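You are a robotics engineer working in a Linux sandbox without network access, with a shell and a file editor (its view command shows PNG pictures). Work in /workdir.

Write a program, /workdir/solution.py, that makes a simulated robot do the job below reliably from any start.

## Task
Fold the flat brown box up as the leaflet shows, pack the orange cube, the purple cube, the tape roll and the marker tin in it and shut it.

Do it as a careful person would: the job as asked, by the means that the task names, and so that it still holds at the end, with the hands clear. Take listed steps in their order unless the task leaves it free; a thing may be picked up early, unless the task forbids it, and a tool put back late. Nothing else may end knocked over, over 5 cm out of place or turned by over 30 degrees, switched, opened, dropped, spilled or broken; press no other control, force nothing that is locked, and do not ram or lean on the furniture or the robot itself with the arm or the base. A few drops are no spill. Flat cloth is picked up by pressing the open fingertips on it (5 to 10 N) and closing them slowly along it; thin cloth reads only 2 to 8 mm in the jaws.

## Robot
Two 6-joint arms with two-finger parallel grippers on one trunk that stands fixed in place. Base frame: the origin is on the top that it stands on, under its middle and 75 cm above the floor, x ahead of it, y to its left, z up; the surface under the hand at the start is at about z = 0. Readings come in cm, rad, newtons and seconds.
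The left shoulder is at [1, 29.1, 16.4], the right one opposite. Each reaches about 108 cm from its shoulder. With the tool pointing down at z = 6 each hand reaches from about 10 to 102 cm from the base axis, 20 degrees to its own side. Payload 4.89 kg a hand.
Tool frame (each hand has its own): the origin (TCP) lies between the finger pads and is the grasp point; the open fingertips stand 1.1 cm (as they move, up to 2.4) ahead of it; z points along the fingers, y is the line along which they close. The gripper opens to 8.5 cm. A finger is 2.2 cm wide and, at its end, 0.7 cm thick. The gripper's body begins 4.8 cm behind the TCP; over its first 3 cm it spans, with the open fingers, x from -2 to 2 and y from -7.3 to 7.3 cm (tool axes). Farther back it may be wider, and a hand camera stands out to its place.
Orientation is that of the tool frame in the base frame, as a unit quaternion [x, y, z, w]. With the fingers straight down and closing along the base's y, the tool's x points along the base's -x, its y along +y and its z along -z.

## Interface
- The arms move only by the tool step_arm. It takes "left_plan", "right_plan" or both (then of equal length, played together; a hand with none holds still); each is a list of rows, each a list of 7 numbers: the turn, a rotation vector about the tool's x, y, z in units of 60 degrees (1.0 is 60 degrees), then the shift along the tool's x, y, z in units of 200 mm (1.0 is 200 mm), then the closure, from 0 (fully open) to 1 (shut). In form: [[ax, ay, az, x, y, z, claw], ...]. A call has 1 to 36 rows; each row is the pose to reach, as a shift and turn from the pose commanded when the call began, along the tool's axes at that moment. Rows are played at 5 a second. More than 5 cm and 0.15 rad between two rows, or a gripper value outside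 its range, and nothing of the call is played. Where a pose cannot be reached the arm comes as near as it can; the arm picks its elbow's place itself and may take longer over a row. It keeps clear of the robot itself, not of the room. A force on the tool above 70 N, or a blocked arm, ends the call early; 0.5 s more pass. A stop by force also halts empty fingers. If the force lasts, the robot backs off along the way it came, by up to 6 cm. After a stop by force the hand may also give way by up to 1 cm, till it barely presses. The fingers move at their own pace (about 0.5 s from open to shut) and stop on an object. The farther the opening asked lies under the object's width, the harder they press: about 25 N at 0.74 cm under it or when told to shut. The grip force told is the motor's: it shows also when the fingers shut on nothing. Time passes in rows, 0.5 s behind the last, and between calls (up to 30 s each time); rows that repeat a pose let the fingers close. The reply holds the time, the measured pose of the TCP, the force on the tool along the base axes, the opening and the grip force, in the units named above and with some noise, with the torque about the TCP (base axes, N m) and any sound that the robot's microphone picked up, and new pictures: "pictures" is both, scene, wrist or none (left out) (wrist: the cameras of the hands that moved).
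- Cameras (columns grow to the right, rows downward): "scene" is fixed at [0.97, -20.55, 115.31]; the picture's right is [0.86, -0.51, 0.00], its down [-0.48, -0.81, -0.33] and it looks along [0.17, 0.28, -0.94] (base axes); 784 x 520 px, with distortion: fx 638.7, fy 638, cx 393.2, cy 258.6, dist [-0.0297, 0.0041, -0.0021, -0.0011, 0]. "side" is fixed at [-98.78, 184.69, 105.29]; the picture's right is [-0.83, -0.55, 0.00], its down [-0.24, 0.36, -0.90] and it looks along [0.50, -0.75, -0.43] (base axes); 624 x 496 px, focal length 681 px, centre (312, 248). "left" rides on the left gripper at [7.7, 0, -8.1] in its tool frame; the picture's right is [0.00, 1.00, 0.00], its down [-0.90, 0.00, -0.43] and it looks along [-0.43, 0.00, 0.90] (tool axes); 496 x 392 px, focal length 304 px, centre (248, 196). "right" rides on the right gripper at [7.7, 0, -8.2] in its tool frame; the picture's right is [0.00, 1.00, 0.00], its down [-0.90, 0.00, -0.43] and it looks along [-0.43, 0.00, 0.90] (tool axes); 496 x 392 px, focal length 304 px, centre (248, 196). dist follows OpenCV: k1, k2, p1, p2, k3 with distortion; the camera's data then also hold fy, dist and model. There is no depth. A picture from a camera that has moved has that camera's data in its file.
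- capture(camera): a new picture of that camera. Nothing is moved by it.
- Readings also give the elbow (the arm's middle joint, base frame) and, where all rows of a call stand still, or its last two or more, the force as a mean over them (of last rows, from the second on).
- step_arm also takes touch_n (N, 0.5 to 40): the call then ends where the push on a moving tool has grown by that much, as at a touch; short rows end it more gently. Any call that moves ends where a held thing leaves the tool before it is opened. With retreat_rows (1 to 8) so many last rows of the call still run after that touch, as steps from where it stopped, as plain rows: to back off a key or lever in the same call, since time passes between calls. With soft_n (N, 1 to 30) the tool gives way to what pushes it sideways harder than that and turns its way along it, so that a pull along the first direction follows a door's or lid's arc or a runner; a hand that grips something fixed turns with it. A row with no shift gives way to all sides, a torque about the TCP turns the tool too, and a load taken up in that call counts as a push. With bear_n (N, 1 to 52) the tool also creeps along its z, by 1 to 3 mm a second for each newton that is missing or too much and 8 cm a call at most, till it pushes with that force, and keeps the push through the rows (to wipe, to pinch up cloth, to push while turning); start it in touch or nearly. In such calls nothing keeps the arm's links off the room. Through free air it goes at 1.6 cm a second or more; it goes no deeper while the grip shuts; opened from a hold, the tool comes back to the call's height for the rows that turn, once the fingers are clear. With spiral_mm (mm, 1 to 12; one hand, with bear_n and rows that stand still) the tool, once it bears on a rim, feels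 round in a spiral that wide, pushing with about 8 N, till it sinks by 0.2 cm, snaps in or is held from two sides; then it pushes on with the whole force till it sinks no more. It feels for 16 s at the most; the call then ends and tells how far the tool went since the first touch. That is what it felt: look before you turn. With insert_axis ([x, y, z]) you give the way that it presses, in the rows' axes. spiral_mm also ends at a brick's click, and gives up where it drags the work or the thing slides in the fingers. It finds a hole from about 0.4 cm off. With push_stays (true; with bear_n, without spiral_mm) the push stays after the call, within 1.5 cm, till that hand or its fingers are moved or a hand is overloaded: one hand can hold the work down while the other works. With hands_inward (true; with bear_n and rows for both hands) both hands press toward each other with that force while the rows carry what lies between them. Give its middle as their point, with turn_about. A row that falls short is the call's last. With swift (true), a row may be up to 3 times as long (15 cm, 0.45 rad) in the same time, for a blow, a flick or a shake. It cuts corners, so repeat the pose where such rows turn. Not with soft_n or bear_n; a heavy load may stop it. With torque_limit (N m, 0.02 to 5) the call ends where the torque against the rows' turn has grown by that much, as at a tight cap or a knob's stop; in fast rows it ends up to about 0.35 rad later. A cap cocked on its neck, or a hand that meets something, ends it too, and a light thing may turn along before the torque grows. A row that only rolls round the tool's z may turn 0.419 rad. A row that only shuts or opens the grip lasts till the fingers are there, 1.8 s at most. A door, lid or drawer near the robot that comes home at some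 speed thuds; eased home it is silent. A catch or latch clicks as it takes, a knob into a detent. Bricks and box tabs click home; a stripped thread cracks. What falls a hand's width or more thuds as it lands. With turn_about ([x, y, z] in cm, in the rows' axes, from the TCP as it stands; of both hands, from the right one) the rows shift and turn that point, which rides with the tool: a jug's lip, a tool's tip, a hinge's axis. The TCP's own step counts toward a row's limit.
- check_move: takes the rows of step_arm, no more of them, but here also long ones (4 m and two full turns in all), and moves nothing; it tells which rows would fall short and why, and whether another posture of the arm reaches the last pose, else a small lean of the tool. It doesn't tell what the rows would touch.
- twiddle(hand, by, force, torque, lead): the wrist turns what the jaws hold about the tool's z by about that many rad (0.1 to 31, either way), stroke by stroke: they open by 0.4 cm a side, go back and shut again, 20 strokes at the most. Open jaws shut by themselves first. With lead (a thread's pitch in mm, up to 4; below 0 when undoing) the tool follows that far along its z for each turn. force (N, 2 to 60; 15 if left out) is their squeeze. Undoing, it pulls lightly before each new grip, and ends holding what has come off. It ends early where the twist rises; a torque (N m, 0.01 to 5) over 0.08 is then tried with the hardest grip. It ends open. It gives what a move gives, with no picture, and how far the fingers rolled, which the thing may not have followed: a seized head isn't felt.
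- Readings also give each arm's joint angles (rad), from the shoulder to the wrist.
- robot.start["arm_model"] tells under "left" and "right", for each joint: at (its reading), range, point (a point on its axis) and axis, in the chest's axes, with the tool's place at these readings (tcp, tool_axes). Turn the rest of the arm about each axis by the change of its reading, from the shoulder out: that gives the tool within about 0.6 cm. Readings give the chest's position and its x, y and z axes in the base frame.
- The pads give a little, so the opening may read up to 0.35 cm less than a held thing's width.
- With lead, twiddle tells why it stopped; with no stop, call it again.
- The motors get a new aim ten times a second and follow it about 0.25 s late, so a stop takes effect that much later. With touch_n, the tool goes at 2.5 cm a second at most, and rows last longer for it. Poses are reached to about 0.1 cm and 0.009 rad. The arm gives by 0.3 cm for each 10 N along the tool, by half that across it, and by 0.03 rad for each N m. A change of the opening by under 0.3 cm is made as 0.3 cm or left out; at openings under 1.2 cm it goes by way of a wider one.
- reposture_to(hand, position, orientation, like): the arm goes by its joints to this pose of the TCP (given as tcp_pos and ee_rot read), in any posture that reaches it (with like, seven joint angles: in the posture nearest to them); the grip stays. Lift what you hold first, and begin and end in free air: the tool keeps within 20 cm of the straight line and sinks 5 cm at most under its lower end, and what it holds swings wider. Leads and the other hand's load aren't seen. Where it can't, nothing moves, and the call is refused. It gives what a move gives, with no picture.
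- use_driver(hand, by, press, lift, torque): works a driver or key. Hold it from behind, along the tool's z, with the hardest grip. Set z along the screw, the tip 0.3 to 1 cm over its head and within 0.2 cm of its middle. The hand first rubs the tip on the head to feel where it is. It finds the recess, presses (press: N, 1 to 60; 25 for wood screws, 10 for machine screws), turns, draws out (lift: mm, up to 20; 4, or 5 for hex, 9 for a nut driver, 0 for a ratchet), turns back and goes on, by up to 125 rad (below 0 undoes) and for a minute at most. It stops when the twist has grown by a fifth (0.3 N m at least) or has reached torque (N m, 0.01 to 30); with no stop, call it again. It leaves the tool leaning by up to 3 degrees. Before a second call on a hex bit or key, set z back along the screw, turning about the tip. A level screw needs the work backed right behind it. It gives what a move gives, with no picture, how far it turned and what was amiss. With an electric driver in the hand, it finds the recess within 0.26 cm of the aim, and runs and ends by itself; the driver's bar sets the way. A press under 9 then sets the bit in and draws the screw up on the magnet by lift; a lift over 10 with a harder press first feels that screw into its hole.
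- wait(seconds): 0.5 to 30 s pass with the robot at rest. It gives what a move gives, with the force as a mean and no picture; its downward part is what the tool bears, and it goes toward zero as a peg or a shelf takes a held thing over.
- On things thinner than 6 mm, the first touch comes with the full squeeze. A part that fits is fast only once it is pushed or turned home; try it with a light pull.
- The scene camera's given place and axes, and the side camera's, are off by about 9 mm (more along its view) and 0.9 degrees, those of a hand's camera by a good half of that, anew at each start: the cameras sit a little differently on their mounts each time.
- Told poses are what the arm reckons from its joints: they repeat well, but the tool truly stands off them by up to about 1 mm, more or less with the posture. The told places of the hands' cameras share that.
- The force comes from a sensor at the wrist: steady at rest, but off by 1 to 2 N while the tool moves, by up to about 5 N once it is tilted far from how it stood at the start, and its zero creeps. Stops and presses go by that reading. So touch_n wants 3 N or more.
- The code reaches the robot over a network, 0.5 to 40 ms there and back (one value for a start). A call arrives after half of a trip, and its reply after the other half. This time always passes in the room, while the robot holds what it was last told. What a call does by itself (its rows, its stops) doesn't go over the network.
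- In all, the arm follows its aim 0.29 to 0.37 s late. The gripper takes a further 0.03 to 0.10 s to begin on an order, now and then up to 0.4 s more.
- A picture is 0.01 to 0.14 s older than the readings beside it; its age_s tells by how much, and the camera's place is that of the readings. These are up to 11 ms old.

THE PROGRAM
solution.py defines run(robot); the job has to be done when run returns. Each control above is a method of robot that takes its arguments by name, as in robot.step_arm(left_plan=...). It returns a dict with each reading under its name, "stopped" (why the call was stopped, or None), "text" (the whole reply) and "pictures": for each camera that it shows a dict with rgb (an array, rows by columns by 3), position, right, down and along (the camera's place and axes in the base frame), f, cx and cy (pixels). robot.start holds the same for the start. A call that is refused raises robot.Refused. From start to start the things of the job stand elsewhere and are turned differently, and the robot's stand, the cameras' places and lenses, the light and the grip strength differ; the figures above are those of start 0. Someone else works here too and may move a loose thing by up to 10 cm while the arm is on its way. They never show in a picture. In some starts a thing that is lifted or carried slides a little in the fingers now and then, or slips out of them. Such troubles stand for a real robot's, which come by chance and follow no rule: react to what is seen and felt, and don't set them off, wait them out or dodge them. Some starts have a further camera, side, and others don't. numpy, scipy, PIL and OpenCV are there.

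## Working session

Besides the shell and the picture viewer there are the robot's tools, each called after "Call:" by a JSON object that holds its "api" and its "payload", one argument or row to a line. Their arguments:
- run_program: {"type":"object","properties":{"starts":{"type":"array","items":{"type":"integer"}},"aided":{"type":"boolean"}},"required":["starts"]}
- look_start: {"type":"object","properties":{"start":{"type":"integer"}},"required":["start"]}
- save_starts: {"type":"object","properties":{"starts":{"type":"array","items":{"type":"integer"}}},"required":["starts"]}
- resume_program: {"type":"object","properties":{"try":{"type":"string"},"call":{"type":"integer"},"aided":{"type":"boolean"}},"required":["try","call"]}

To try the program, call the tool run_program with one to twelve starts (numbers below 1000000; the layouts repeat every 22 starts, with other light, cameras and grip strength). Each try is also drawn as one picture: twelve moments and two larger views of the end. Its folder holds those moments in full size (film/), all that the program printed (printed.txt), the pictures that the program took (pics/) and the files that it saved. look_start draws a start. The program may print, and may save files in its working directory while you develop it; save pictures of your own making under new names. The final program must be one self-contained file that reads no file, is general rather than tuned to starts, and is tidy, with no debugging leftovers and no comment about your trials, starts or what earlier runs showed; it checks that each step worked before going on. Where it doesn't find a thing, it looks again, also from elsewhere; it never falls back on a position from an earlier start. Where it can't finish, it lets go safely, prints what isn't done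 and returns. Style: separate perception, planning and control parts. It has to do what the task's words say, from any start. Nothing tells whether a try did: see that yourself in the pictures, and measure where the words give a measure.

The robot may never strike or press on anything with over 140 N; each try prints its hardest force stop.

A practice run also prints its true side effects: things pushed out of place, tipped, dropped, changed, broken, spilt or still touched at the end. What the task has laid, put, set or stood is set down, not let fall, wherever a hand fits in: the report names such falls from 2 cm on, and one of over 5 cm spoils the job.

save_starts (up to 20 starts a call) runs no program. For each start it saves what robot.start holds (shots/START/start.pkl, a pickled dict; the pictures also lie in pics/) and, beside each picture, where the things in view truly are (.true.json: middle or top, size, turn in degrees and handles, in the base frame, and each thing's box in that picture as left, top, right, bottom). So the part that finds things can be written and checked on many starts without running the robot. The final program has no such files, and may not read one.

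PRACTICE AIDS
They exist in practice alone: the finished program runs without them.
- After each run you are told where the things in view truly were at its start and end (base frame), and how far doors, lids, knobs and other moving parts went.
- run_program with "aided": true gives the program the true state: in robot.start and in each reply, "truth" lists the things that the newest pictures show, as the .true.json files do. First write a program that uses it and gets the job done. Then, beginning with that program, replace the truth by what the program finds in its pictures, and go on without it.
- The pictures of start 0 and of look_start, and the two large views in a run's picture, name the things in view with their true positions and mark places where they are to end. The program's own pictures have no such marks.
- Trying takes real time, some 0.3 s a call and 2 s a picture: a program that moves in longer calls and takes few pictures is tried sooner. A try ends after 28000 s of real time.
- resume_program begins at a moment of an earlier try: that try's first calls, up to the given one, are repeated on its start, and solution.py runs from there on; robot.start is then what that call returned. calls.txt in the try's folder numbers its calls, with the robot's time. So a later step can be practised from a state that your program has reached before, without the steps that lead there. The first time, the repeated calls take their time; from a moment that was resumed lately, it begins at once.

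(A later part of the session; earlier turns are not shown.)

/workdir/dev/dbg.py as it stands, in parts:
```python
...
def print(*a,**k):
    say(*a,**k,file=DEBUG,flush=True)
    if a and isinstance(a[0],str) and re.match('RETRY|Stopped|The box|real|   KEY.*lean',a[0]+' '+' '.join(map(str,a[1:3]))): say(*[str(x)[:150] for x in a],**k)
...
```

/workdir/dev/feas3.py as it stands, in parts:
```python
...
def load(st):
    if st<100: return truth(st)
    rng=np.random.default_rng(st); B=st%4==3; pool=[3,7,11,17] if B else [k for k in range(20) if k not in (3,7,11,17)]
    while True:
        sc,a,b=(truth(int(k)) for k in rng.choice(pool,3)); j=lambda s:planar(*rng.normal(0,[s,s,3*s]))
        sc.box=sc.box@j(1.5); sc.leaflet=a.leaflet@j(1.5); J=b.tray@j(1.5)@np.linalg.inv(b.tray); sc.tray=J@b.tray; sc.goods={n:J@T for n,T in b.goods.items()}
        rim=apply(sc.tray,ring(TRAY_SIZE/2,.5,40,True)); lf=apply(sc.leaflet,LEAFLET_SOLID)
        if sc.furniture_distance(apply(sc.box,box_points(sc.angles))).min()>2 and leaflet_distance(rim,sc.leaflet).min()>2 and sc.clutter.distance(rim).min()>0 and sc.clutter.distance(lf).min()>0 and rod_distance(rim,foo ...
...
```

```bash
cd /workdir; for s in 4 11 21; do echo "=== $s"; grep -n "slack\|wing push\|deeper\|T wing" runs/106_start$s/debug.txt; sed -n '/^plan shut/,$p' runs/106_start$s/debug.txt | grep -v "pattern\|press\|view" | cut -c1-150 | head -60; done
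```

```text
=== 4
166:slack left wing
195:      T wing LBE=85.7 RBE=85.7 Rwing=146.1 back=44.3 err=(0.3, -0.1, 1, 0) lid=30.9
196:   deeper False 0.85 11.8
197:   wing push 11.7
199:      T wing Rwing=148.7 back=42.0 err=(-0.1, -0.1, -1, 0) lid=33.3
202:       10 1.3 0.89 5.1       22 3.7 0.93 6.9       33 6.1 1.0 7.1       44 7.9 1.04 7.2       56 8.9 1.04 7.7       72 4.7 0.89 6.8       90 0.0 0.85 7.5       144 0.0 0.85 6.3   wing push 5.6
204:      T wing Lwing=139.5 Rwing=88.9 back=39.4 err=(-0.1, -0.9, 0, 0) lid=40.7
plan shut left 0.4 -0.2 off -6.0 z [ 0.3 -0.3 -0.9] t 1106
   confirm 1.0 0.87 98.5 0.13 0.1
      T confirm_box err=(0.0, 0.4, 0, 0)
   pin [-5.8 -9.8  5.4] [ 0.   0.4 -0.9] [-0.8 -1.8 33.3]
   push [-8.2 14.2  2.2] F [-1.2 -0.5 -0.3] w 4.55 call 450
      T push back=48.5 err=(0.0, 0.4, 0, 0) lid=30.9
   push [-8.2 13.   3. ] F [-1.5  1.8  0.6] w 4.55 call 452
      T push LBE=87.3 back=60.4 err=(0.0, 0.4, 0, 0) lid=20.8
   push [-8.2 11.7  3.3] F [-1.2  5.1  0.9] w 4.59 call 454
      T push back=75.8 err=(0.0, 0.4, 0, 0) lid=4.7
   KEY 456 the left forearm leant on something, up to 6 N 
   push [-8.3 11.1  3.4] F [-1.6  5.7 -0.1] w 4.59 call 456
      T push LBE=89.1 back=83.8 err=(0.0, 0.4, 0, 0) lid=-4.4
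   KEY 458 the left forearm leant on something, up to 6 N 
   push [-8.2 14.5  1.9] F [-0.6 -0.5  0. ] w 4.55 call 459
      T push LBE=86.1 back=47.0 err=(-0.1, 0.4, 0, 0) lid=32.8
   push [-8.2 14.4  4.4] F [-0.8 -0.5 -0.1] w 4.55 call 461
      T push back=49.2 err=(-0.1, 0.4, 0, 0) lid=30.8
   push [-8.2 11.5  7.2] F [-0.4  0.3  0.2] w 4.55 call 463
      T push LBE=88.2 back=71.3 err=(-0.1, 0.4, 0, 0) lid=33.2
   push [-8.2 10.6  7.5] F [-0.3  0.4  0.1] w 4.55 call 465
      T push back=75.6 err=(-0.1, 0.4, 0, 0) lid=37.3
   push [-8.2  8.2  8.2] F [-2.7  0.6 -0.7] w 4.59 call 467
      T push Lwing=97.7 err=(-0.1, 0.4, 0, 0)
   push [-8.2  5.4  8.5] F [-2.2  2.5 -0.7] w 4.62 call 469
      T push LBE=90.0 Lwing=99.9 back=90.5 err=(-0.1, 0.4, 0, 2) lid=40.0
   push [-8.2  4.3  8.6] F [-3.3  3.1 -0.3] w 4.62 call 471
      T push Lwing=97.0 err=(-0.1, 0.4, 0, 2) lid=50.3
   push [-8.2  6.   7.6] F [-0.2 -0.1  0.6] w 4.55 call 473
      T push Lwing=87.0 err=(-0.1, 0.4, 0, 0) lid=55.1
   push [-8.2  4.9  7.2] F [-1.   0.7  1.4] w 4.55 call 478
      T push err=(-0.1, 0.4, 1, 0) lid=63.8
   push [-8.2 -3.5  7.2] F [-0.1  0.8  0.8] w 4.55 call 480
      T push err=(-0.1, 0.4, 1, 0) lid=79.2
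   push [-8.2 -5.2  4.9] F [-1.   0.9  1.4] w 4.55 call 482
      T push err=(-0.1, 0.4, 1, 0) lid=90.0
   shut [-8.2 -5.2  4.5] F [-0.  -0.6  1.7] w 4.55 call 485
      T shut err=(-0.1, 0.4, 1, 0) lid=91.9
   fit 0.96 0.95 57.0 {'back': 76, 'lid': 79}
     = find_box True call 491 log 99 ([23.0, 20.0], 84)
      T find_box err=(-0.1, -0.0, 0, 0) lid=71.6
  move to [18. 17.] 60.0 for shut 1.0
   confirm 1.0 0.94 43.5 0.13 0.2
      T confirm_box back=84.9 err=(-0.0, -0.1, 0, 0)
STOP stopped in row 2 (left hand): the held thing left the tool; the commanded pose is now the measured one [ 0.72 -0.12  2.48  2.19  1.46  0.56] [ 0.
   fit 1.0 0.94 108.5 {}
     = find_box True call 502 log 101 ([18.0, 17.3], 61)
      T find_box Lside=91.5 back=87.4 err=(-0.1, -0.0, 0, 0) lid=92.0
plan shut left 1.0 0.4 off -6.0 z [ 0.3 -0.3 -0.9] t 1243
   confirm 0.78 0.89 103.5 0.14 0.1
      T confirm_box err=(-0.1, 0.1, 0, 0)
   pin [-5.9 -9.7  5.4] [ 0.   0.4 -0.9] [-1.4  0.  34.9]
   push [-8.2 13.5  2.7] F [ 0.3 -0.1 -0.2] w 4.62 call 512
      T push err=(-0.1, 0.1, 0, 0)
   push [-8.2 13.   3. ] F [ 0.3 -0.2 -0.7] w 4.62 call 514
      T push err=(-0.1, 0.1, 0, 0)
   push [-8.2 11.7  3.3] F [-0.4 -0.7  0.3] w 4.62 call 516
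      T push err=(-0.1, 0.1, 0, 0)
   push [-8.2 11.1  3.4] F [0.2 1.1 0.3] w 4.62 call 518
      T push err=(-0.1, 0.1, 0, 0)
=== 11
169:slack right wing
196:       10 1.3 0.87 5.3       22 3.5 0.99 5.3       33 7.9 1.21 7.1       44 13.6 1.27 7.9       56 15.2 1.27 7.8       72 8.0 0.99 6.1       90 0.0 0.84 5.3       144 0.0 0.84 4.9   wing push 4.4
198:      T wing LBE=85.6 Rwing=136.1 back=43.0 err=(0.3, -0.7, 0, 0) lid=35.0
202:      T wing Lwing=147.1 Rwing=79.7 err=(0.0, -0.9, 0, 0)
203:   deeper True 0.84 4.2
204:   wing push 5.6
206:      T wing err=(0.2, -0.6, 2, 0)
plan shut left 1.5 1.2 off 6.0 z [-0.3 -0.3 -0.9] t 999
   confirm 0.93 0.88 81.5 0.18 0.1
      T confirm_box err=(0.1, 0.0, 0, 0)
   pin [ 1.8 -9.5  5.3] [-0.1  0.1 -1. ] [-3.3 -1.3 33.2]
   push [ 8.2 14.1  2.3] F [-0.6  0.4  0. ] w 4.59 call 436
      T push RBE=86.9 back=50.5 err=(0.1, 0.0, 0, 0) lid=31.4
   push [ 8.2 13.   3. ] F [-0.4  1.8 -0.2] w 4.59 call 438
      T push back=64.7 err=(0.1, 0.0, 0, 0) lid=19.6
   push [ 8.2 11.7  3.3] F [-2.2  2.1  0.2] w 4.59 call 440
      T push RBE=89.0 back=81.2 err=(0.1, 0.0, 0, 0) lid=21.5
   push [ 8.2 11.1  3.4] F [-0.2  2.6  1. ] w 4.59 call 442
      T push back=89.7 err=(0.1, 0.0, 0, 0) lid=24.7
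   push [ 8.2 14.6  1.9] F [-1.1  0.   1. ] w 4.59 call 445
      T push RBE=86.9 back=51.1 err=(-0.0, -0.0, 0, 0) lid=28.7
   push [ 8.2 14.5  4.5] F [-0.8  0.1  0.1] w 4.59 call 447
      T push err=(-0.0, -0.0, 0, 0)
   push [ 8.2 11.5  7.3] F [-1.   0.8  0.3] w 4.59 call 449
      T push RBE=88.5 back=73.0 err=(0.0, -0.1, 0, 0) lid=36.5
   push [ 8.2 10.6  7.6] F [-1.7  0.9  0.2] w 4.59 call 451
      T push back=75.9 err=(0.0, -0.1, 0, 0) lid=41.9
   push [8.2 8.2 8.2] F [0.9 1.  0.2] w 4.65 call 453
      T push Rwing=98.5 err=(0.0, -0.1, 0, 0)
   push [8.2 5.4 8.5] F [ 1.1  2.8 -0.6] w 4.65 call 455
      T push Rwing=101.3 err=(0.0, -0.1, 0, 1) lid=43.6
   push [8.3 4.3 8.6] F [1.  2.3 0.1] w 4.65 call 457
      T push Rwing=98.4 err=(0.0, -0.1, 0, 0) lid=50.9
   push [8.2 6.1 7.6] F [-1.3 -0.6  1.2] w 4.59 call 459
      T push Rwing=87.6 err=(0.0, -0.1, 0, 0) lid=58.5
   push [8.2 4.8 7.2] F [-0.3  1.2  1. ] w 4.59 call 464
      T push back=90.5 err=(0.0, 0.2, 0, 0) lid=64.4
   push [ 8.2 -3.5  7.2] F [-1.2  0.6  0.9] w 4.59 call 466
      T push err=(0.0, 0.2, 0, 0) lid=79.2
   push [ 8.2 -5.2  4.9] F [-0.9  0.7  1.2] w 4.59 call 468
      T push err=(0.0, 0.2, 0, 0) lid=90.0
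   shut [ 8.3 -5.2  4.5] F [-1.9  0.1  2.3] w 4.59 call 471
      T shut err=(0.0, 0.2, 0, 0) lid=91.8
   fit 1.0 0.96 105.0 {'back': 88, 'lid': 97}
     = find_box True call 477 log 97 ([18.9, -11.2], -10)
      T find_box err=(-0.0, -0.2, 0, 0)
The box is folded, packed and shut.
real 1662.4941968917847
=== 21
172:slack right wing
199:       10 1.3 0.84 3.8       22 2.9 0.87 6.6       33 4.8 0.96 7.1       44 7.1 0.96 7.7       56 7.1 0.96 5.8       72 3.8 0.84 7.4       90 0.0 0.84 8.2       144 0.0 0.84 6.8   wing push 5.9
201:      T wing LBE=85.6 RBE=85.6 Rwing=135.1 back=43.9 err=(0.6, 0.1, 1, 0)
205:      T wing Lwing=148.1 Rwing=79.0 back=39.5 err=(0.0, -1.0, 0, 0) lid=40.5
206:   deeper False 0.84 13.7
207:   wing push 13.4
209:      T wing err=(0.3, -0.8, 2, 0)
plan shut left 1.4 0.8 off 6.0 z [-0.3 -0.3 -0.9] t 1165
   confirm 0.77 0.84 86.0 0.09 0.2
      T confirm_box err=(-0.1, 0.2, 0, 0)
   pin [ 6.1 -9.6  5.4] [-0.3  0.3 -0.9] [-3.1 -0.8 34.8]
   push [ 8.2 14.2  2.2] F [ 1.1  0.2 -1.3] w 4.65 call 456
      T push Rwing=81.2 back=51.6 err=(-0.1, 0.2, 0, 0) lid=30.8
   push [ 8.2 13.   2.9] F [ 1.9  2.1 -1.3] w 4.65 call 458
      T push RBE=87.4 back=61.8 err=(-0.1, 0.2, -1, 0) lid=22.6
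   push [ 8.1 11.7  3.3] F [ 1.1  2.3 -1. ] w 4.65 call 460
      T push Rwing=79.1 back=78.6 err=(-0.1, 0.2, -1, 0) lid=18.8
   push [ 8.2 11.1  3.4] F [0.4 2.9 0.6] w 4.65 call 462
      T push RBE=89.4 back=86.8 err=(-0.1, 0.2, -1, 0) lid=21.8
   push [ 8.2 14.5  1.9] F [ 0.6 -0.5  0.7] w 4.65 call 465
      T push RBE=86.5 back=52.1 err=(-0.1, 0.2, -1, 0) lid=31.0
   push [ 8.2 14.4  4.4] F [ 1.3 -0.1 -1.7] w 4.65 call 467
      T push Rwing=82.0 err=(-0.1, 0.2, -1, 0) lid=28.1
   push [ 8.1 11.5  7.2] F [ 0.7  0.6 -0.4] w 4.65 call 469
      T push RBE=88.3 Rwing=79.1 back=72.8 err=(-0.1, 0.2, -1, 0) lid=33.1
   push [ 8.2 10.6  7.5] F [-0.1  1.  -0.5] w 4.65 call 471
      T push back=75.9 err=(-0.1, 0.2, -1, 0) lid=39.1
   push [8.1 8.1 8.2] F [ 1.4  0.7 -0.7] w 4.65 call 473
      T push Rwing=100.4 err=(-0.1, 0.2, -1, 0)
   push [8.2 5.4 8.5] F [ 2.   4.2 -0.6] w 4.71 call 475
      T push RBE=90.0 Rwing=102.7 back=90.5 err=(-0.1, 0.2, -1, 2) lid=41.9
   push [8.2 4.3 8.5] F [ 3.9  4.2 -1.2] w 4.68 call 477
      T push Rwing=101.1 err=(0.0, 0.2, -1, 2) lid=51.8
   push [8.2 6.  7.6] F [0.9 0.3 0. ] w 4.65 call 479
      T push Rwing=86.9 err=(0.0, 0.2, -1, 0) lid=56.5
   push [8.2 4.9 7.2] F [0.7 0.8 0.6] w 4.65 call 484
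      T push err=(0.0, 0.3, -1, 0) lid=64.0
   push [ 8.2 -3.6  7.2] F [ 0.8  1.2 -0.3] w 4.65 call 486
      T push err=(0.0, 0.3, -1, 0) lid=79.2
   push [ 8.1 -5.2  4.9] F [0.8 0.9 1.7] w 4.65 call 488
      T push err=(0.0, 0.3, -1, 0) lid=90.0
   shut [ 8.2 -5.2  4.4] F [-0.3 -0.3  1.4] w 4.68 call 491
      T shut err=(0.0, 0.2, -1, 0) lid=91.8
   fit 1.0 0.92 106.0 {'back': 89, 'lid': 90}
     = find_box True call 497 log 98 ([16.9, -5.9], -4)
      T find_box err=(-0.1, 0.1, 0, 0)
The box is folded, packed and shut.
real 1834.9363749027252
```

```bash
cd /workdir; grep -v "pattern\|  edge" runs/106_start5/debug.txt | cut -c1-170 | tail -75
```

```text
      T find_box Rside=84.7 err=(0.1, 0.2, 0, 0)
plan left front ear right 3.0 3.0 off 0 z [ 0.  0. -1.] t 476
   confirm 1.0 0.98 67.5 0.21 0.1
      T confirm_box err=(0.1, 0.0, 0, 0)
   press [-9.2  4.2 39.5] [-4.7  1.1 40.1] [-0.01  0.    0.  ]
   pin [0.1 5.  0.3] [ 0.  0. -1.] [-4.7  1.1 40.1]
   peak [-6.  -6.8  2. ] F [ 0.1 -0.6  0.4] w 0.0 call 207
   view right 0.69 0
   fit 0.98 0.98 147.0 {'left front ear': 83}
     = find_box True call 211 log 41 ([26.1, 16.9], 0)
      T find_box LFE=82.0 Lside=80.6 err=(0.1, 0.1, 0, 0)
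  move to [12. 13.] 50.0 for left back ear 3.0
   confirm 1.0 0.99 32.0 0.04 0.2
      T confirm_box err=(0.1, 0.1, 0, 0)
   view left 0.76 0
   fit 1.0 0.98 131.5 {}
     = find_box True call 221 log 43 ([12.0, 13.1], 50)
      T find_box err=(0.1, 0.1, 0, 0)
plan left back ear left 3.0 3.0 off 0 z [ 0.  0. -1.] t 539
   confirm 0.99 0.99 66.5 0.08 0.0
      T confirm_box err=(-0.0, 0.1, 0, 0)
   press [ -4.9 -11.1  40. ] [-2.5 -5.9 40.6] [-0.01 -0.01  0.  ]
   pin [-0.  -5.   0.2] [ 0.  0. -1.] [-2.5 -5.9 40.6]
   peak [-6.   6.8  2. ] F [ 0.9 -0.   0.1] w 0.0 call 232
   view left 0.61 0
   fit 0.99 0.98 96.0 {'left back ear': 84}
     = find_box True call 236 log 46 ([12.0, 13.1], 50)
      T find_box LBE=82.4 err=(0.0, 0.1, 0, 0)
plan inner right 3.0 2.7 off 0 z [ 0.  0. -1.] t 574
   confirm 1.0 0.99 63.5 0.07 0.2
      T confirm_box err=(0.0, 0.0, 0, 0)
   press [-1.3  9.9 49.7] [ 1.2  4.6 47.5] [-0.01  0.01  0.01]
   pin [-0.   6.7  0.4] [ 0.2 -0.  -1. ] [ 1.2  4.6 47.5]
   peak [ -0.  -14.2   4.1] F [-0.8 -2.   1.7] w 0.0 call 254
   press [-1.5 -1.  24.9] [-0.9  1.6 25.2] [ 0.   -0.01  0.  ]
   pinched [ -0.  -15.6   2.3] F [ 0.1 -3.6  0.4] w 0.28 call 259
   view left 0.71 0
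   fit 1.0 0.99 154.0 {'front': 40, 'inner': 32}
     = find_box True call 265 log 49 ([11.9, 13.2], 50)
      T find_box Rside=83.1 err=(0.1, 0.1, 0, 0) front=46.7 inner=23.8 rim=2.3
plan roll left 3.0 1.7 off 5 z [-0.2  0.  -1. ] t 637
   confirm 1.0 0.99 46.0 0.07 0.1
      T confirm_box err=(0.1, 0.0, 0, 0)
   press [-5.  -8.  39.8] [-2.9 -3.1 40.7] [-0.01 -0.01  0.  ]
   pin [-5.   3.   0.4] [ 0.   0.2 -1. ] [-2.9 -3.1 40.7]
   arc [ 5.  -6.8  5.8] F [-0.1 -1.8  5. ] w 0.0 call 276
   down [ 4.9 -8.1  2.4] F [-4.5 11.5 16.6] w 5.36 call 278
   pinch [ 5.  -9.2  2. ] F [-0.4  1.5  1.9] w 2.0 call 279
   pinched [ 5.  -9.6  2. ] F [-0.1 -0.3  0.4] w 0.92 call 284
   press [ -5.2 -10.4  45.6] [-2.7 -5.3 46.5] [ 0.   -0.01 -0.01]
   pin [-5.9 -9.3  5.5] [ 0.  0. -1.] [-2.7 -5.3 46.5]
STOP stopped in row 2 (right hand): the force on the tool passed its limit at 70 N (the readings are from after the stop); the commanded pose is now the measured one [ 0.
RETRY the left hand's move ended early (stopped in row 2 (right hand): the force on the tool passed its limit at 70 N (the readings are from after the stop); the commande
   KEY 294 the left upper arm leant on something, up to 16 N 
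   view left 0.76 0
   fit 0.18 0.66 86.5 {'front': 60, 'inner': 70}
     = find_box False call 295 log 52 ([11.9, 13.1], 50)
      T find_box LBE=84.4 LFE=89.5 Lside=87.3 RFE=89.5 Rside=87.3 back=-6.9 err=(-3.4, -18.5, -28, 60) front=89.1 inner=111.0 rim=47.8
   view left 0.68 0
   fit 0.14 0.25 153.5 {'front': 47, 'inner': 23}
     = find_box False call 297 log 53 ([11.9, 13.1], 50)
      T find_box RBE=85.2 err=(-13.7, 7.5, -159, 76) front=86.1 inner=103.4 rim=32.7
   KEY 298 heard thud
   SOUND 298 heard: thud
STOP stopped in row 24 (left hand): the held thing left the tool; the commanded pose is now the measured one [ 1.49 -0.38  1.84  1.2   1.75 -0.58] [ 1.07 -0.1   1.96  1.8
   view left 0.71 0
   fit 0.1 0.17 152.5 {'front': 68, 'inner': 65}
     = find_box False call 300 log 54 ([11.9, 13.1], 50)
      T find_box err=(-40.9, -23.7, -117, 176)
   view right 0.69 0
   fit 0.24 -0.02 29.0 {'front': 92, 'inner': 90}
     = find_box False call 302 log 55 ([11.9, 13.1], 50)
      T find_box err=(-40.9, -23.7, -117, 176)
Stopped, because the box is not seen as it should be. Not done: fold the box's walls; fold its lid; pack the goods; shut the box
real 1140.3574540615082
```

View /workdir/runs/106_start5/film.png

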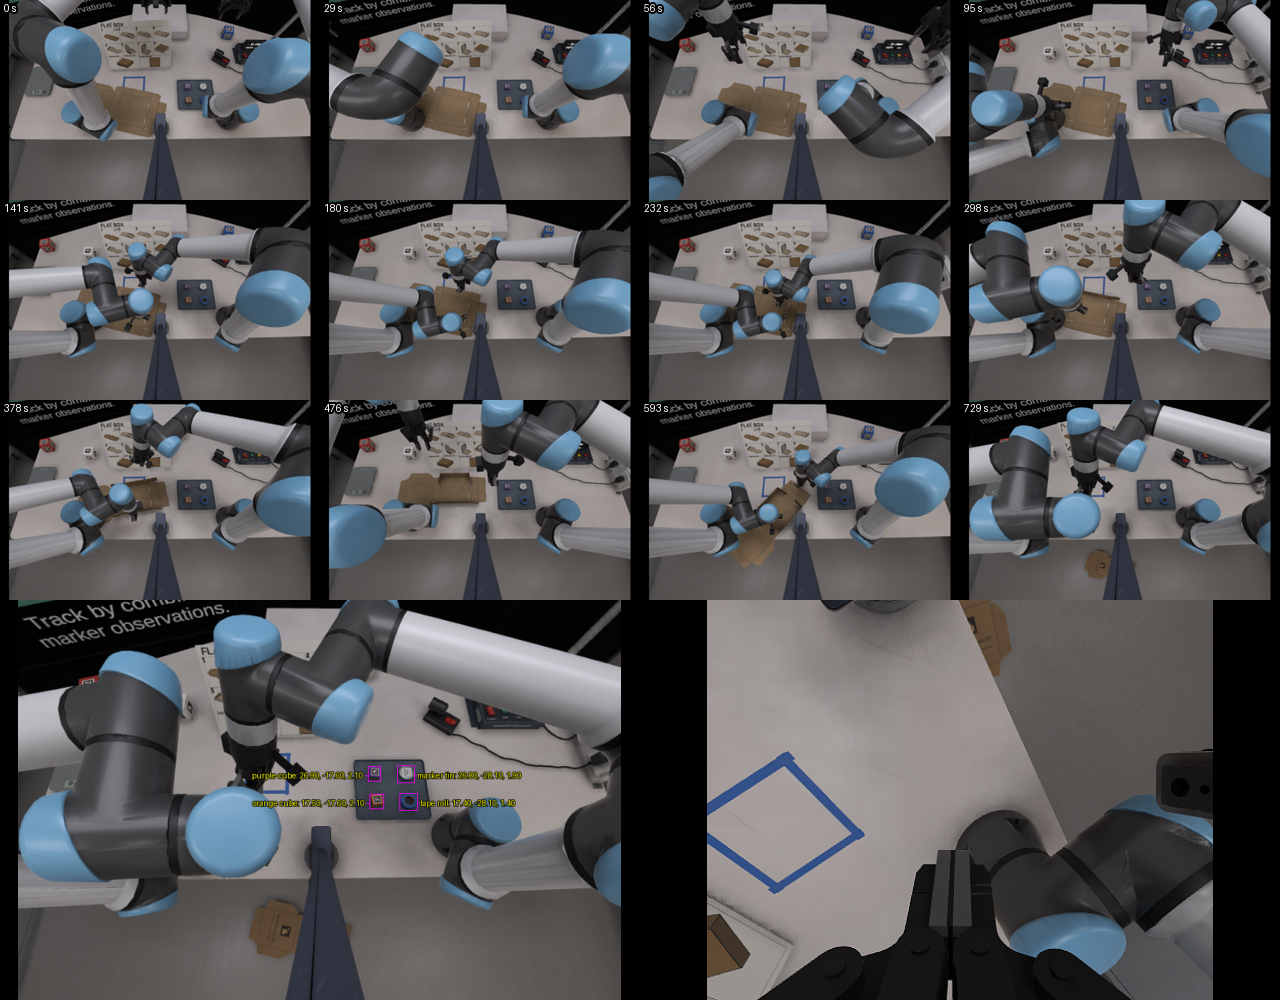

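```bash
cd /workdir; diff <(cat src_093/50_control.py src_093/60_folder.py) <(cat src/50_control.py src/60_folder.py) | grep -v "^[<>] *$" | head -120 | cut -c1-200; for s in 8 11; do grep -B14 -A12 "passed its limit at 70" runs/106_start$s/debug.txt | grep -v "pattern\|  edge" | cut -c1-170 | head -40; echo; done
```

```text
341c341
<             if plan is not None and plan.room > 0.2 and plan.score > goal[2].score - 0.5:
---
>             if plan is not None and plan.room > min(0.2, goal[2].room - 0.3) and plan.score > goal[2].score - 0.5:
536c536,537
<         """Stands the back wall up by the held lid and keeps it there while its crease sets."""
---
>         """Stands the back wall up by the held lid, pulls both straight and keeps them so while their creases set.
>         Returns by how much the fingers have slid up the lid."""
539c540,545
<         arms.follow(hand, poses, step=0.3)
---
>         arms.follow(hand, poses, step=0.3, settle=2)
>         pulled = 0.0
>         while pulled < 1.4 and arms.force(hand)[2] > -4.0:
>             print('   pull', pulled, arms.force(hand), arms.width(hand))
>             arms.shift(hand, 0.25 * Z, settle=2)
>             pulled += 0.25
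542c548,550
<         arms.follow(hand, poses[-4:-3], step=0.7)
---
>         slid = max(pulled - 0.4, 0.0)
>         arms.follow(hand, shifted(poses[-4:-3], slid * Z), step=0.7)
>         return slid
552c560
<             self.raise_back(hand, R, plan.offset, higher)
---
>             higher += self.raise_back(hand, R, plan.offset, higher)
574c582,583
<         held, width, peak = arms.aim[holder], arms.width(holder), PEAKS["wing"]
---
>         held, width, firm = arms.aim[holder], arms.width(holder), name != self.scene.slack_wing
>         peak = PEAKS["wing" if firm else "slack wing"]
589,590c598,601
<         t=arms.feel(hand, self.direction(HELD_AXES @ [-0.3 * sign, 0.6, 0]), 3.5); print('   deeper',t,arms.width(holder))
<         arms.wait(5.0)
---
>         if firm:
>             self.eyes.check(self.scene, 'wing', hand)
>             t=arms.feel(hand, self.direction(HELD_AXES @ [-0.3 * sign, 0.7, 0]), 9.0); print('   deeper',t,arms.width(holder),np.linalg.norm(arms.force(hand) - zero).round(1))
>         arms.wait(14.0 if firm else 5.0)
593c604
<         self.scene.angles[name] = 86 * resists
---
>         self.scene.angles[name] = (FIRM_WING if firm else SLACK_WING) * resists
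597,603c608,610
<     def shut(self, plan):
<         """Pushes the lid up and over from behind, and presses it in."""
<         arms, hand, x, R = self.arms, plan.hand, plan.offset, plan.work[0][:3, :3]
<         way = lambda stages: [shutting_point(R, x, *stage) for a, b in zip(stages, stages[1:]) for stage in np.linspace(a, b, 5)]
<         arms.follow(other(hand), [self.scene.box @ plan.helps[0][1]], step=1.5)
<         for points in (swinging_way(self.scene.angles, x) + way(SHUTTING[:2]), way(SHUTTING[1:3]), way(SHUTTING[2:4]), way(SHUTTING[3:5]), way(SHUTTING[4:])):
<             if self.trace(hand, points, R, touch_n=15.0):
---
>     def push_lid(self, hand, way):
>         for poses in np.split(way, range(5, len(way), 5)):
>             if self.arms.follow(hand, self.scene.box @ poses, step=0.8, touch_n=15.0):
605a613,626
>     def shut(self, plan):
>         """Pushes the lid up and over from behind, tucks its slack wing in and presses it down."""
>         arms, hand, helper, x, R = self.arms, plan.hand, other(plan.hand), plan.offset, plan.work[0][:3, :3]
>         self.pin(helper, plan.helps[0], 35.0)
>         self.push_lid(hand, standing_way(R, x, self.scene.angles))
>         arms.wait(5.0)
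>         self.push_lid(hand, shutting_way(R, x, TUCKING))
>         self.scene.angles.update(back=87, lid=60)
>         self.release(helper)
>         above, fence = self.scene.box @ plan.helps[1]
>         self.reach(helper, above)
>         arms.follow(helper, [fence], step=1.5)
>         self.push_lid(hand, shutting_way(R, x, SHUTTING))
610c631,632
<         arms.withdraw(other(hand), self.direction([0, -2, 7]))
---
>         arms.withdraw(helper, self.direction([0, -2, 7]))
>         arms.wait(10.0)
   fit 1.0 0.97 130.0 {'left back ear': 85}
     = find_box True call 167 log 37 ([23.8, 6.8], 15)
      T find_box LBE=83.4 err=(-0.0, -0.2, 0, 0)
plan inner right 3.0 3.0 off 0 z [ 0.  0. -1.] t 415
   confirm 0.96 0.99 70.5 0.08 0.4
      T confirm_box err=(0.0, -0.2, 0, 0)
   press [-9.1  6.6 44.5] [-5.9  2.6 46.1] [0. 0. 0.]
   pin [0.  6.7 0.3] [ 0.  0. -1.] [-5.9  2.6 46.1]
   peak [  0.  -14.2   4.1] F [-0.6 -2.   2.7] w 0.0 call 183
   press [ 2.9 -1.3 23.4] [-1.6 -1.1 24.5] [0.01 0.   0.  ]
   pinched [  0.  -15.5   2.3] F [-0.3  1.2 -1. ] w 0.27 call 188
STOP stopped in row 4 (left hand): the force on the tool passed its limit at 70 N (the readings are from after the stop); the commanded pose is now the measured one [ 0.6
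RETRY the right hand's move ended early (stopped in row 4 (left hand): the force on the tool passed its limit at 70 N (the readings are from after the stop); the commande
   view left 0.71 0
   fit 1.0 0.98 97.5 {'front': 50, 'inner': 25}
     = find_box True call 196 log 40 ([23.7, 7.0], 14)
      T find_box Lside=80.2 err=(-0.1, 0.0, -1, 0) front=45.6 inner=24.9 rim=4.2
plan roll right 3.0 2.0 off -5 z [ 0.2 -0.  -1. ] t 476
   confirm 1.0 0.99 74.5 0.13 0.5
      T confirm_box err=(-0.0, -0.0, 0, 0)
   press [-8.5  4.9 39.4] [-5.6  1.2 41.3] [0.   0.01 0.  ]
   pin [5.  2.9 0.3] [ 0.  0. -1.] [-5.6  1.2 41.3]
   arc [-5.  -6.8  5.9] F [-0.2 -2.3  4.1] w 0.0 call 207
   down [-4.9 -8.2  2.6] F [ 2.4  7.7 11.8] w 5.44 call 209
   pinch [-4.9 -9.1  2.2] F [1.  2.5 2.7] w 2.12 call 210

   fit 1.0 0.99 150.0 {}
     = find_box True call 187 log 41 ([16.0, 8.8], 50)
      T find_box err=(-0.0, -0.2, 0, 0)
plan inner right 3.0 3.0 off 0 z [ 0.  0. -1.] t 458
   confirm 1.0 0.99 82.5 0.05 0.0
      T confirm_box err=(-0.1, -0.1, 0, 0)
   press [-3.1  8.2 48. ] [-2.4  4.9 47.3] [0. 0. 0.]
   pin [-0.   6.7  0.3] [ 0.  0. -1.] [-2.4  4.9 47.3]
   peak [ -0.  -14.2   4.1] F [ 0.1 -1.6  3. ] w 0.0 call 203
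   press [ 0.6  0.6 25. ] [-2.  -3.4 24.3] [0.01 0.01 0.  ]
   pinched [  0.  -15.6   2.3] F [-0.2 -0.3  0. ] w 0.28 call 208
STOP stopped in row 4 (left hand): the force on the tool passed its limit at 70 N (the readings are from after the stop); the commanded pose is now the measured one [ 0.9
RETRY the right hand's move ended early (stopped in row 4 (left hand): the force on the tool passed its limit at 70 N (the readings are from after the stop); the commande
   view right 0.77 0
   fit 0.99 0.97 92.5 {'front': 45, 'inner': 26}
     = find_box True call 216 log 44 ([15.6, 9.4], 50)
      T find_box Rside=81.5 err=(0.1, -0.0, 0, 0) front=46.7 inner=21.8 rim=4.4
plan roll right 3.0 2.0 off -5 z [ 0.2 -0.  -1. ] t 518
   confirm 1.0 0.99 83.5 0.02 0.2
      T confirm_box err=(0.1, 0.0, 0, 0)
   press [-7.7  8.9 43.5] [-3.4  2.6 41.4] [0.   0.02 0.01]
   pin [5.1 2.9 0.3] [ 0.  0. -1.] [-3.4  2.6 41.4]
   arc [-5.  -6.8  5.8] F [-0.5 -1.1  4.1] w 0.0 call 226
   down [-4.8 -8.1  2.6] F [ 5.2 12.3 13.4] w 5.61 call 228
   pinch [-5.  -9.1  2.4] F [-1.4  4.6 12.2] w 2.6 call 229
```

```bash
cd /workdir; cat > dev/cl.py <<'E'
import pickle,sys,numpy as np
np.set_printoptions(precision=1,suppress=True,linewidth=220)
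C=pickle.load(open(f'/workdir/runs/{sys.argv[1]}/calls.pkl','rb')); a,b=map(int,sys.argv[2:4])
for n,name,k,r in C:
    if a<=n<=b:
        print(n,name[:4],round(r['time_s'],1),{x[:5]:(np.round(y,1) if not isinstance(y,(bool,str)) else y) for x,y in k.items() if x not in('insert_axis','push_stays')},*[f"| {h[0]} p{np.array(r[h+'_tcp_pos'])} F{np.array(r[h+'_contact_force'])} w{r[h+'_grip_width']} g{r[h+'_gripper_force']}" for h in('left','right')],(r['stopped'] or '')[:60],r.get('heard',''))
E
python3 dev/cl.py 106_start5 279 295
```

```text
279 step 674.7 {} | l p[22.4 11.3  4.3] F[-1.4  0.7  1.9] w2.0 g5.7 | r p[ 6.8 11.   2.7] F[-1.5 -2.5 40.2] w0.0 g28.2  
280 step 676.4 {} | l p[22.5 11.3  4.3] F[-0.2 -0.8  1.9] w1.92 g3.3 | r p[ 6.7 10.7  9.5] F[-0.6  0.1 -0.5] w0.0 g29.4  
281 step 678.1 {} | l p[22.6 11.2  4.3] F[ 0.1 -0.9  0.3] w1.48 g6.9 | r p[ 6.7 10.8  9.5] F[-0.5  0.  -0.6] w0.0 g29.7  
282 step 679.6 {} | l p[22.7 11.1  4.3] F[ 0.1 -0.5  0. ] w1.2 g8.7 | r p[ 6.7 10.8  9.5] F[-0.6  0.1 -0.5] w0.0 g29.9  
283 step 681.3 {} | l p[22.7 11.1  4.3] F[ 0.4 -0.6  0.5] w0.96 g10.7 | r p[ 6.7 10.8  9.5] F[-0.6  0.  -0.6] w0.0 g29.9  
284 step 683.0 {} | l p[22.7 11.1  4.3] F[ 0.2 -0.3  0.4] w0.92 g37.4 | r p[ 6.7 10.8  9.5] F[-0.6  0.2 -0.2] w0.0 g29.9  
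285 step 684.7 {} | l p[22.7 11.1  4.3] F[ 0.2 -0.3  0.4] w0.92 g37.6 | r p[15.2  2.5 14.9] F[-0.1  0.2 -0.1] w0.0 g29.7  
286 step 686.4 {} | l p[22.7 11.1  4.3] F[ 0.  -0.7  0.4] w0.92 g37.7 | r p[15.2  2.5  8.7] F[ 0.  -0.2  0.2] w0.0 g29.9  
287 step 689.0 {'touch': np.float64(4.0)} | l p[22.7 11.1  4.3] F[ 0.4 -0.1  0.2] w0.92 g37.6 | r p[15.2  2.5  8. ] F[0.3 0.2 0.8] w0.0 g27.8 stopped in row 10 (right hand): the force on the tool change 
288 step 691.7 {'bear_': np.float64(46.0)} | l p[22.7 11.1  4.3] F[ 0.5  1.2 -0.2] w0.92 g37.5 | r p[15.2  2.6  7.8] F[ -5.2 -10.4  45.6] w0.0 g27.4  
289 step 693.2 {'bear_': np.float64(46.0)} | l p[22.8 11.1  4.3] F[ 0.9  1.6 -0.3] w0.92 g38.4 | r p[15.2  2.6  7.8] F[-2.7 -5.3 46.5] w0.0 g27.7  
290 step 694.0 {} | l p[22.7 11.1  4.3] F[-1.6  0.   1.7] w1.32 g1.3 | r p[15.3  2.5  7.8] F[ 0.9 -1.   3.8] w0.0 g27.5 stopped in row 2 (right hand): the force on the tool passed  
291 step 695.7 {} | l p[22.8 11.1  4.3] F[-0.4 -0.5  1.7] w1.36 g2.5 | r p[15.2  2.6 16.3] F[ 0.3 -0.1 -0.1] w0.0 g29.5  
292 step 697.2 {} | l p[22.7 11.1 11.3] F[ 0.  -0.6 -0.4] w1.44 g3.0 | r p[15.2  2.6 16.3] F[ 0.2  0.  -0.2] w0.0 g29.9  
293 step 698.7 {} | l p[22.7 11.1 11.3] F[-0.3 -0.5 -0.1] w1.44 g3.1 | r p[15.2  2.6 23.4] F[ 0.3 -0.5 -0.4] w0.0 g30.7  
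294 step 707.4 {} | l p[-0.7 14.8 26.7] F[ 0.7  0.7 -1.4] w1.52 g6.8 | r p[15.2  2.6 23.4] F[ 0.  -0.2  0.2] w0.0 g29.6  
```

```bash
cd /workdir; python3 dev/cl.py 106_start8 184 195; python3 dev/cl.py 106_start11 204 215; python3 - <<'E'
import pickle,glob
for f in sorted(glob.glob('/workdir/runs/*/calls.pkl')):
    C=pickle.load(open(f,'rb'))
    for n,name,k,r in C:
        if 'limit at' in (r['stopped'] or '') and 'touch_n' not in k: print(f.split('/')[3],n,r['stopped'][:90],{a:b for a,b in r.items() if 'stops' in a})
E
```

```text
184 step 453.0 {} | l p[22.1 13.3  2.6] F[-4.7  3.  45.8] w0.0 g16.2 | r p[ 28.9 -11.8  11.5] F[-0.2 -0.6 -0.5] w0.0 g20.0  
185 step 455.7 {'bear_': np.float64(25.0)} | l p[22.1 13.3  2.6] F[ 2.9 -1.3 23.4] w0.0 g15.8 | r p[ 28.9 -11.8  11.5] F[-0.2 -0.4 -0.5] w0.0 g20.1  
186 step 457.2 {'bear_': np.float64(25.0)} | l p[22.1 13.3  2.6] F[-1.6 -1.1 24.5] w0.0 g16.0 | r p[ 28.9 -11.8  11.5] F[ 0.  -0.3 -1. ] w0.0 g20.0  
187 step 459.2 {} | l p[22.1 13.3  2.6] F[-1.6 -1.1 24.3] w0.0 g15.8 | r p[28.1 -8.8  4. ] F[ 0.  -0.2  0. ] w6.4 g0.0  
188 step 461.7 {} | l p[22.1 13.3  2.6] F[-1.1 -1.7 23.9] w0.0 g15.8 | r p[27.9 -8.2  4.7] F[-0.6  1.1 -1. ] w0.27 g21.1  
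189 step 465.2 {} | l p[22.2 13.3  2.7] F[-1.4 -0.8 25.7] w0.0 g15.7 | r p[26.5 -2.8 10.4] F[ 1.7 -3.3 -4.8] w0.27 g21.3  
190 wait 467.7 {'secon': np.float64(2.0)} | l p[22.2 13.3  2.7] F[-1.4 -0.4 26.1] w0.0 g16.0 | r p[26.5 -2.8 10.4] F[ 1.4 -3.  -5.1] w0.27 g21.2  
191 step 468.9 {} | l p[22.1 13.3  2.7] F[-1.2 -0.3  2.5] w0.0 g15.9 | r p[26.7 -3.6 10.2] F[ 0.  -0.7 -0.7] w7.64 g0.3 stopped in row 4 (left hand): the force on the tool passed i 
192 step 470.4 {} | l p[22.1 13.3 10.5] F[-0.7 -0.6 -0.2] w0.0 g21.3 | r p[26.7 -3.6 10.2] F[ 0.  -0.5 -0.5] w7.64 g0.3  
193 step 471.9 {} | l p[22.1 13.3 17.5] F[-0.5 -1.   0. ] w0.0 g20.5 | r p[26.7 -3.6 10.2] F[-0.1 -0.4 -0.8] w7.64 g0.3  
194 step 473.4 {} | l p[22.1 13.3 17.5] F[-0.6 -0.8  0.1] w0.0 g20.9 | r p[26.7 -3.6 17.2] F[-0.2  0.1 -0.7] w7.64 g0.1  
195 step 476.1 {} | l p[14.1 19.5 26.2] F[-0.6 -1.7 -0.1] w0.0 g20.5 | r p[26.7 -3.6 17.2] F[-0.1  0.3 -0.5] w7.64 g0.1  
204 step 494.6 {} | l p[10.8 13.   2.6] F[-2.4  4.8 46.8] w0.0 g18.2 | r p[30.6 -3.5 11.5] F[-0.3 -0.2 -0.6] w0.0 g22.8  
205 step 497.2 {'bear_': np.float64(25.0)} | l p[10.8 13.   2.6] F[ 0.6  0.6 25. ] w0.0 g17.4 | r p[30.6 -3.5 11.5] F[ 0.   0.4 -0.5] w0.0 g22.4  
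206 step 498.6 {'bear_': np.float64(25.0)} | l p[10.8 13.   2.6] F[-2.  -3.4 24.3] w0.0 g18.5 | r p[30.6 -3.5 11.5] F[ 0.  -0.2 -0.4] w0.0 g22.7  
207 step 500.4 {} | l p[10.8 13.   2.6] F[-2.1 -3.7 24.1] w0.0 g18.0 | r p[28.4 -1.6  4. ] F[0.  0.7 0.1] w6.39 g0.0  
208 step 502.8 {} | l p[10.8 13.1  2.6] F[-1.5 -3.2 24.2] w0.0 g17.7 | r p[27.9 -1.2  4.7] F[ 0.1 -0.4  0. ] w0.28 g22.6  
209 step 506.2 {} | l p[10.8 13.1  2.7] F[-2.4 -2.2 26.3] w0.0 g18.3 | r p[23.5  2.5 10.3] F[ 3.6 -1.3 -4. ] w0.28 g23.2  
210 wait 508.8 {'secon': np.float64(2.0)} | l p[10.8 13.1  2.7] F[-2.4 -1.9 26.2] w0.0 g17.8 | r p[23.5  2.5 10.3] F[ 3.8 -1.1 -4.1] w0.28 g23.0  
211 step 509.9 {} | l p[10.8 13.1  2.7] F[-1.8  3.1 10.7] w0.0 g19.1 | r p[24.1  1.8 10.1] F[ 1.  -0.1  0.2] w7.72 g0.0 stopped in row 4 (left hand): the force on the tool passed i 
212 step 511.3 {} | l p[10.8 13.1 10.5] F[0.2 0.1 0.2] w0.0 g22.2 | r p[24.2  1.9 10.1] F[0.4 0.  0.1] w7.72 g0.2  
213 step 512.8 {} | l p[10.8 13.1 17.5] F[-0.2  0.   0. ] w0.0 g22.6 | r p[24.2  1.9 10.1] F[0.5 0.  0.1] w7.72 g0.0  
214 step 514.2 {} | l p[10.8 13.1 17.5] F[-0.2  0.3  0.2] w0.0 g23.3 | r p[24.2  1.9 17.2] F[ 0.4  0.2 -0.4] w7.72 g0.1  
215 step 518.2 {} | l p[10.8 13.1 17.5] F[ 0.2  0.  -0.1] w0.0 g23.2 | r p[ 3.6  3.9 33.1] F[ 0.5  0.7 -1. ] w7.69 g0.1  
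086_start15 556 stopped in row 25 (right hand): the force on the tool passed its limit at 92 N (the readin {'stops so far': '1, the hardest at 92 N'}
106_start11 211 stopped in row 4 (left hand): the force on the tool passed its limit at 70 N (the readings {'stops so far': '1, the hardest at 70 N'}
106_start5 290 stopped in row 2 (right hand): the force on the tool passed its limit at 70 N (the reading {'stops so far': '1, the hardest at 70 N'}
106_start8 191 stopped in row 4 (left hand): the force on the tool passed its limit at 70 N (the readings {'stops so far': '1, the hardest at 70 N'}
```

```bash
cd /workdir; python3 - <<'E'
import pickle,glob,numpy as np
np.set_printoptions(precision=1,suppress=True,linewidth=220)
for f in sorted(glob.glob('/workdir/runs/*/calls.pkl')):
    C=pickle.load(open(f,'rb'))
    for i,(n,name,k,r) in enumerate(C[:-1]):
        if name=='wait' and k['seconds']==2.0:
            h=max(('left','right'),key=lambda h:r[h+'_contact_force'][2]); r2=C[i+1][3]
            print(f.split('/')[3],n,h[0],np.array(r[h+'_contact_force']),'->',np.array(r2[h+'_contact_force']),np.round(np.subtract(r2[h+'_tcp_pos'],r[h+'_tcp_pos']),2).tolist(),round(r2['time_s']-r['time_s'],1),(r2['stopped'] or '')[:30])
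E
cat runs/106_start8/calls.txt | sed -n 188,194p | cut -c1-600
```

```text
086_start11 188 l [-1.2  1.  25.6] -> [-0.1  0.5 24.4] [0.0, 0.0, -0.03] 2.6 
086_start15 235 l [ 0.7  1.6 25.2] -> [ 1.   0.9 24.1] [-0.01, -0.02, -0.06] 2.7 
086_start3 207 l [-0.2 -0.6 24.1] -> [-0.2 -0.3 23.7] [0.0, 0.01, -0.04] 2.6 
086_start8 207 l [-2.1  0.5 26.5] -> [-1.7 -0.7 23. ] [0.0, 0.0, -0.05] 2.7 
086_start9 224 l [-0.7  0.  26.1] -> [-0.7 -0.3 25. ] [0.01, 0.0, -0.03] 2.7 
093_start20 221 l [-1.  -0.8 25.3] -> [-1.7  0.4 24.3] [-0.04, 0.06, -0.07] 2.6 
093_start21 213 l [-1.7 -1.  26.2] -> [-2.  -0.9 24.9] [0.0, 0.01, -0.03] 2.4 
093_start23 214 l [-0.3 -0.1 25. ] -> [-0.7  0.  23.9] [-0.01, 0.01, -0.04] 2.6 
093_start26 229 l [-1.3  0.6 24.2] -> [-0.7 -0.1 23.3] [0.0, 0.0, -0.04] 2.7 
093_start27 198 l [-0.2  0.7 25.9] -> [-0.6  0.8 25.3] [0.0, 0.01, -0.04] 2.7 
093_start29 214 l [-0.1 -0.3 23. ] -> [ 0.2 -0.2 23.7] [0.0, 0.0, -0.03] 2.6 
093_start32 235 l [ 0.5  1.9 26.5] -> [ 0.5  1.4 25.5] [0.0, -0.01, -0.03] 2.6 
093_start34 202 l [ 0.7  0.8 26. ] -> [ 0.5  0.3 24.8] [0.0, 0.0, -0.03] 2.7 
093_start36 225 l [-2.   0.9 25.1] -> [-1.4  0.5 24.1] [0.0, 0.0, -0.03] 2.7 
093_start38 202 l [ 0.2  0.6 26.1] -> [ 0.6  0.3 25.2] [-0.01, 0.01, -0.04] 2.6 
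093_start39 215 l [-0.1  1.4 26. ] -> [-0.6  1.1 25.4] [-0.02, 0.02, -0.12] 2.7 
093_start41 208 l [-0.1  0.5 24.7] -> [-0.1  0.9 23.9] [0.0, 0.0, -0.03] 2.7 
106_start0 218 l [ 0.6 -0.6 25. ] -> [ 0.4 -0.7 24.3] [-0.01, 0.01, -0.04] 2.7 
106_start1 204 l [-0.1  1.4 25.8] -> [ 0.   1.2 24.2] [0.0, 0.0, -0.03] 2.6 
106_start11 210 l [-2.4 -1.9 26.2] -> [-1.8  3.1 10.7] [0.01, 0.01, -0.01] 1.1 stopped in row 4 (left hand): 
106_start15 212 l [ 1.   0.8 23.8] -> [ 1.3  0.7 23.7] [-0.01, 0.0, -0.04] 2.6 
106_start2 200 l [ 0.2  0.6 26. ] -> [ 0.5  1.3 26.1] [0.0, 0.0, -0.04] 2.7 
106_start21 207 l [-1.5 -0.2 25.9] -> [-1.3 -0.5 24.6] [0.0, 0.01, -0.03] 2.7 
106_start3 215 l [-0.5 -0.7 24.3] -> [ 0.  -1.1 24. ] [-0.01, 0.03, -0.04] 2.6 
106_start4 206 l [-1.2 -0.6 25.7] -> [-1.4 -1.1 24.4] [0.0, 0.01, -0.04] 2.7 
106_start5 261 l [-0.9  1.3 26.5] -> [-0.8  1.2 25.4] [0.0, 0.0, -0.04] 2.7 
106_start7 236 l [-0.1 -1.1 25.6] -> [-1.8  1.7 26.3] [0.0, 0.0, -0.05] 2.5 
106_start8 190 l [-1.4 -0.4 26.1] -> [-1.2 -0.3  2.5] [-0.03, 0.04, -0.01] 1.2 stopped in row 4 (left hand): 
106_start9 222 l [ 0.  -0.4 25.8] -> [ 0.1 -0.1 24.7] [0.0, 0.0, -0.03] 2.7 
188 461.7 s step_arm
189 465.2 s step_arm
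190 467.7 s wait
191 468.9 s step_arm
192 470.4 s step_arm
193 471.9 s step_arm
194 473.4 s step_arm
```

```bash
cd /workdir; grep -B16 -A14 "leant on something, up to 88" runs/106_start9/debug.txt | cut -c1-260; python3 dev/cl.py 106_start9 396 405
```

```text
   deeper False 0.85 10.0
   wing push 9.6
   wing [-7.2 15.8 18.2] F [-6.8 -6.4  4.8] w 0.0 call 386
      T wing Lwing=148.6 err=(-1.1, -0.4, 1, 3)
   view left 0.79 0
   fit 1.0 0.98 100.5 {'back': 43, 'lid': 20, 'flap': 104}
     = find_box True call 392 log 70 ([18.7, 20.6], 92)
      T find_box Lwing=88.8 back=42.7 err=(-0.1, -0.2, 0, 0) flap=104.1 lid=21.3
  move to [13. 13.] -35.0 for orange cube 1.9
   confirm 1.0 0.99 48.0 0.1 0.0
      T confirm_box err=(0.0, -0.2, 0, 0)
   view left 0.79 0
   fit 1.0 0.97 99.5 {}
     = find_box True call 401 log 72 ([13.1, 13.1], -35)
      T find_box err=(0.1, 0.1, 0, 0)
pack orange cube left 1.9 1.9 t 1023
   KEY 402 the right wrist leant on something, up to 88 N 
   KEY 402 hardest press of base, trunk or arm so far 80 N
STOP stopped in row 35 (right hand): the arm was blocked (hand on something outside); the commanded pose is now the measured one [ 0.93 -0.93  1.95  1.27  1.67  0.39] [-0.69  0.06  1.34  1.43  1.55  0.13]
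RETRY the right hand's move ended early (stopped in row 35 (right hand): the arm was blocked (hand on something outside); the commanded pose is now the measured one)
   KEY 403 hardest press of base, trunk or arm so far 80 N
   view left 0.79 0
   pattern orange cube 1.0
pack orange cube left 2.0 2.0 t 1035
   KEY 405 hardest press of base, trunk or arm so far 80 N
   pattern orange cube 1.0
   KEY 407 hardest press of base, trunk or arm so far 80 N
   KEY 408 hardest press of base, trunk or arm so far 80 N
   KEY 409 hardest press of base, trunk or arm so far 80 N
   took orange cube 3.4 39.6 [-0.4  0.4  0.5]
   KEY 410 hardest press of base, trunk or arm so far 80 N
396 step 1001.7 {} | l p[ 3.3 23.1 41.7] F[ 0.2  0.  -0.4] w6.99 g0.1 | r p[22.4 30.2  5.1] F[ 0.5 -0.1  0.9] w0.28 g34.6  
397 step 1016.7 {'touch': np.float64(12.0)} | l p[ 3.3 23.1 41.7] F[ 0.   0.4 -0.2] w6.99 g0.1 | r p[18.4  4.4  5.1] F[ 0.7 -0.3 -0.4] w0.28 g34.6  
398 step 1018.2 {} | l p[ 3.3 23.1 41.7] F[ 0.2  0.1 -0.5] w6.99 g0.1 | r p[18.4  4.4  5.1] F[ 0.7 -0.1 -0.1] w3.4 g0.1  
399 step 1019.7 {} | l p[ 3.3 23.1 41.7] F[ 0.2  0.2 -0.2] w6.99 g0.1 | r p[18.3  4.3 12.1] F[ 0.1 -0.4 -0.4] w3.4 g0.0  
400 step 1022.7 {} | l p[ 6.1 23.4 41.3] F[0.3 0.4 0.1] w6.97 g0.2 | r p[18.4  4.3 12.1] F[ 0.1 -0.1 -0.4] w3.4 g0.0  
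402 step 1031.3 {} | l p[ 6.1 23.4 41.3] F[-0.1  0.5 -0.4] w6.97 g0.0 | r p[ 54.8 -64.1  41.2] F[ 0.2 -0.6  0.2] w3.4 g0.1 stopped in row 35 (right hand): the arm was blocked (hand on 
403 step 1035.2 {} | l p[  5.8 -19.5  27.4] F[ 0.1  1.9 -0.7] w6.97 g0.0 | r p[ 54.8 -64.   41.2] F[ 0.2 -0.7  0.2] w3.4 g0.0  
405 step 1037.9 {} | l p[ -0.3 -24.9  11.9] F[ 0.3  0.6 -0.2] w5.89 g0.0 | r p[ 54.8 -64.   41.2] F[ 0.3 -0.7  0.3] w3.4 g0.1  
```

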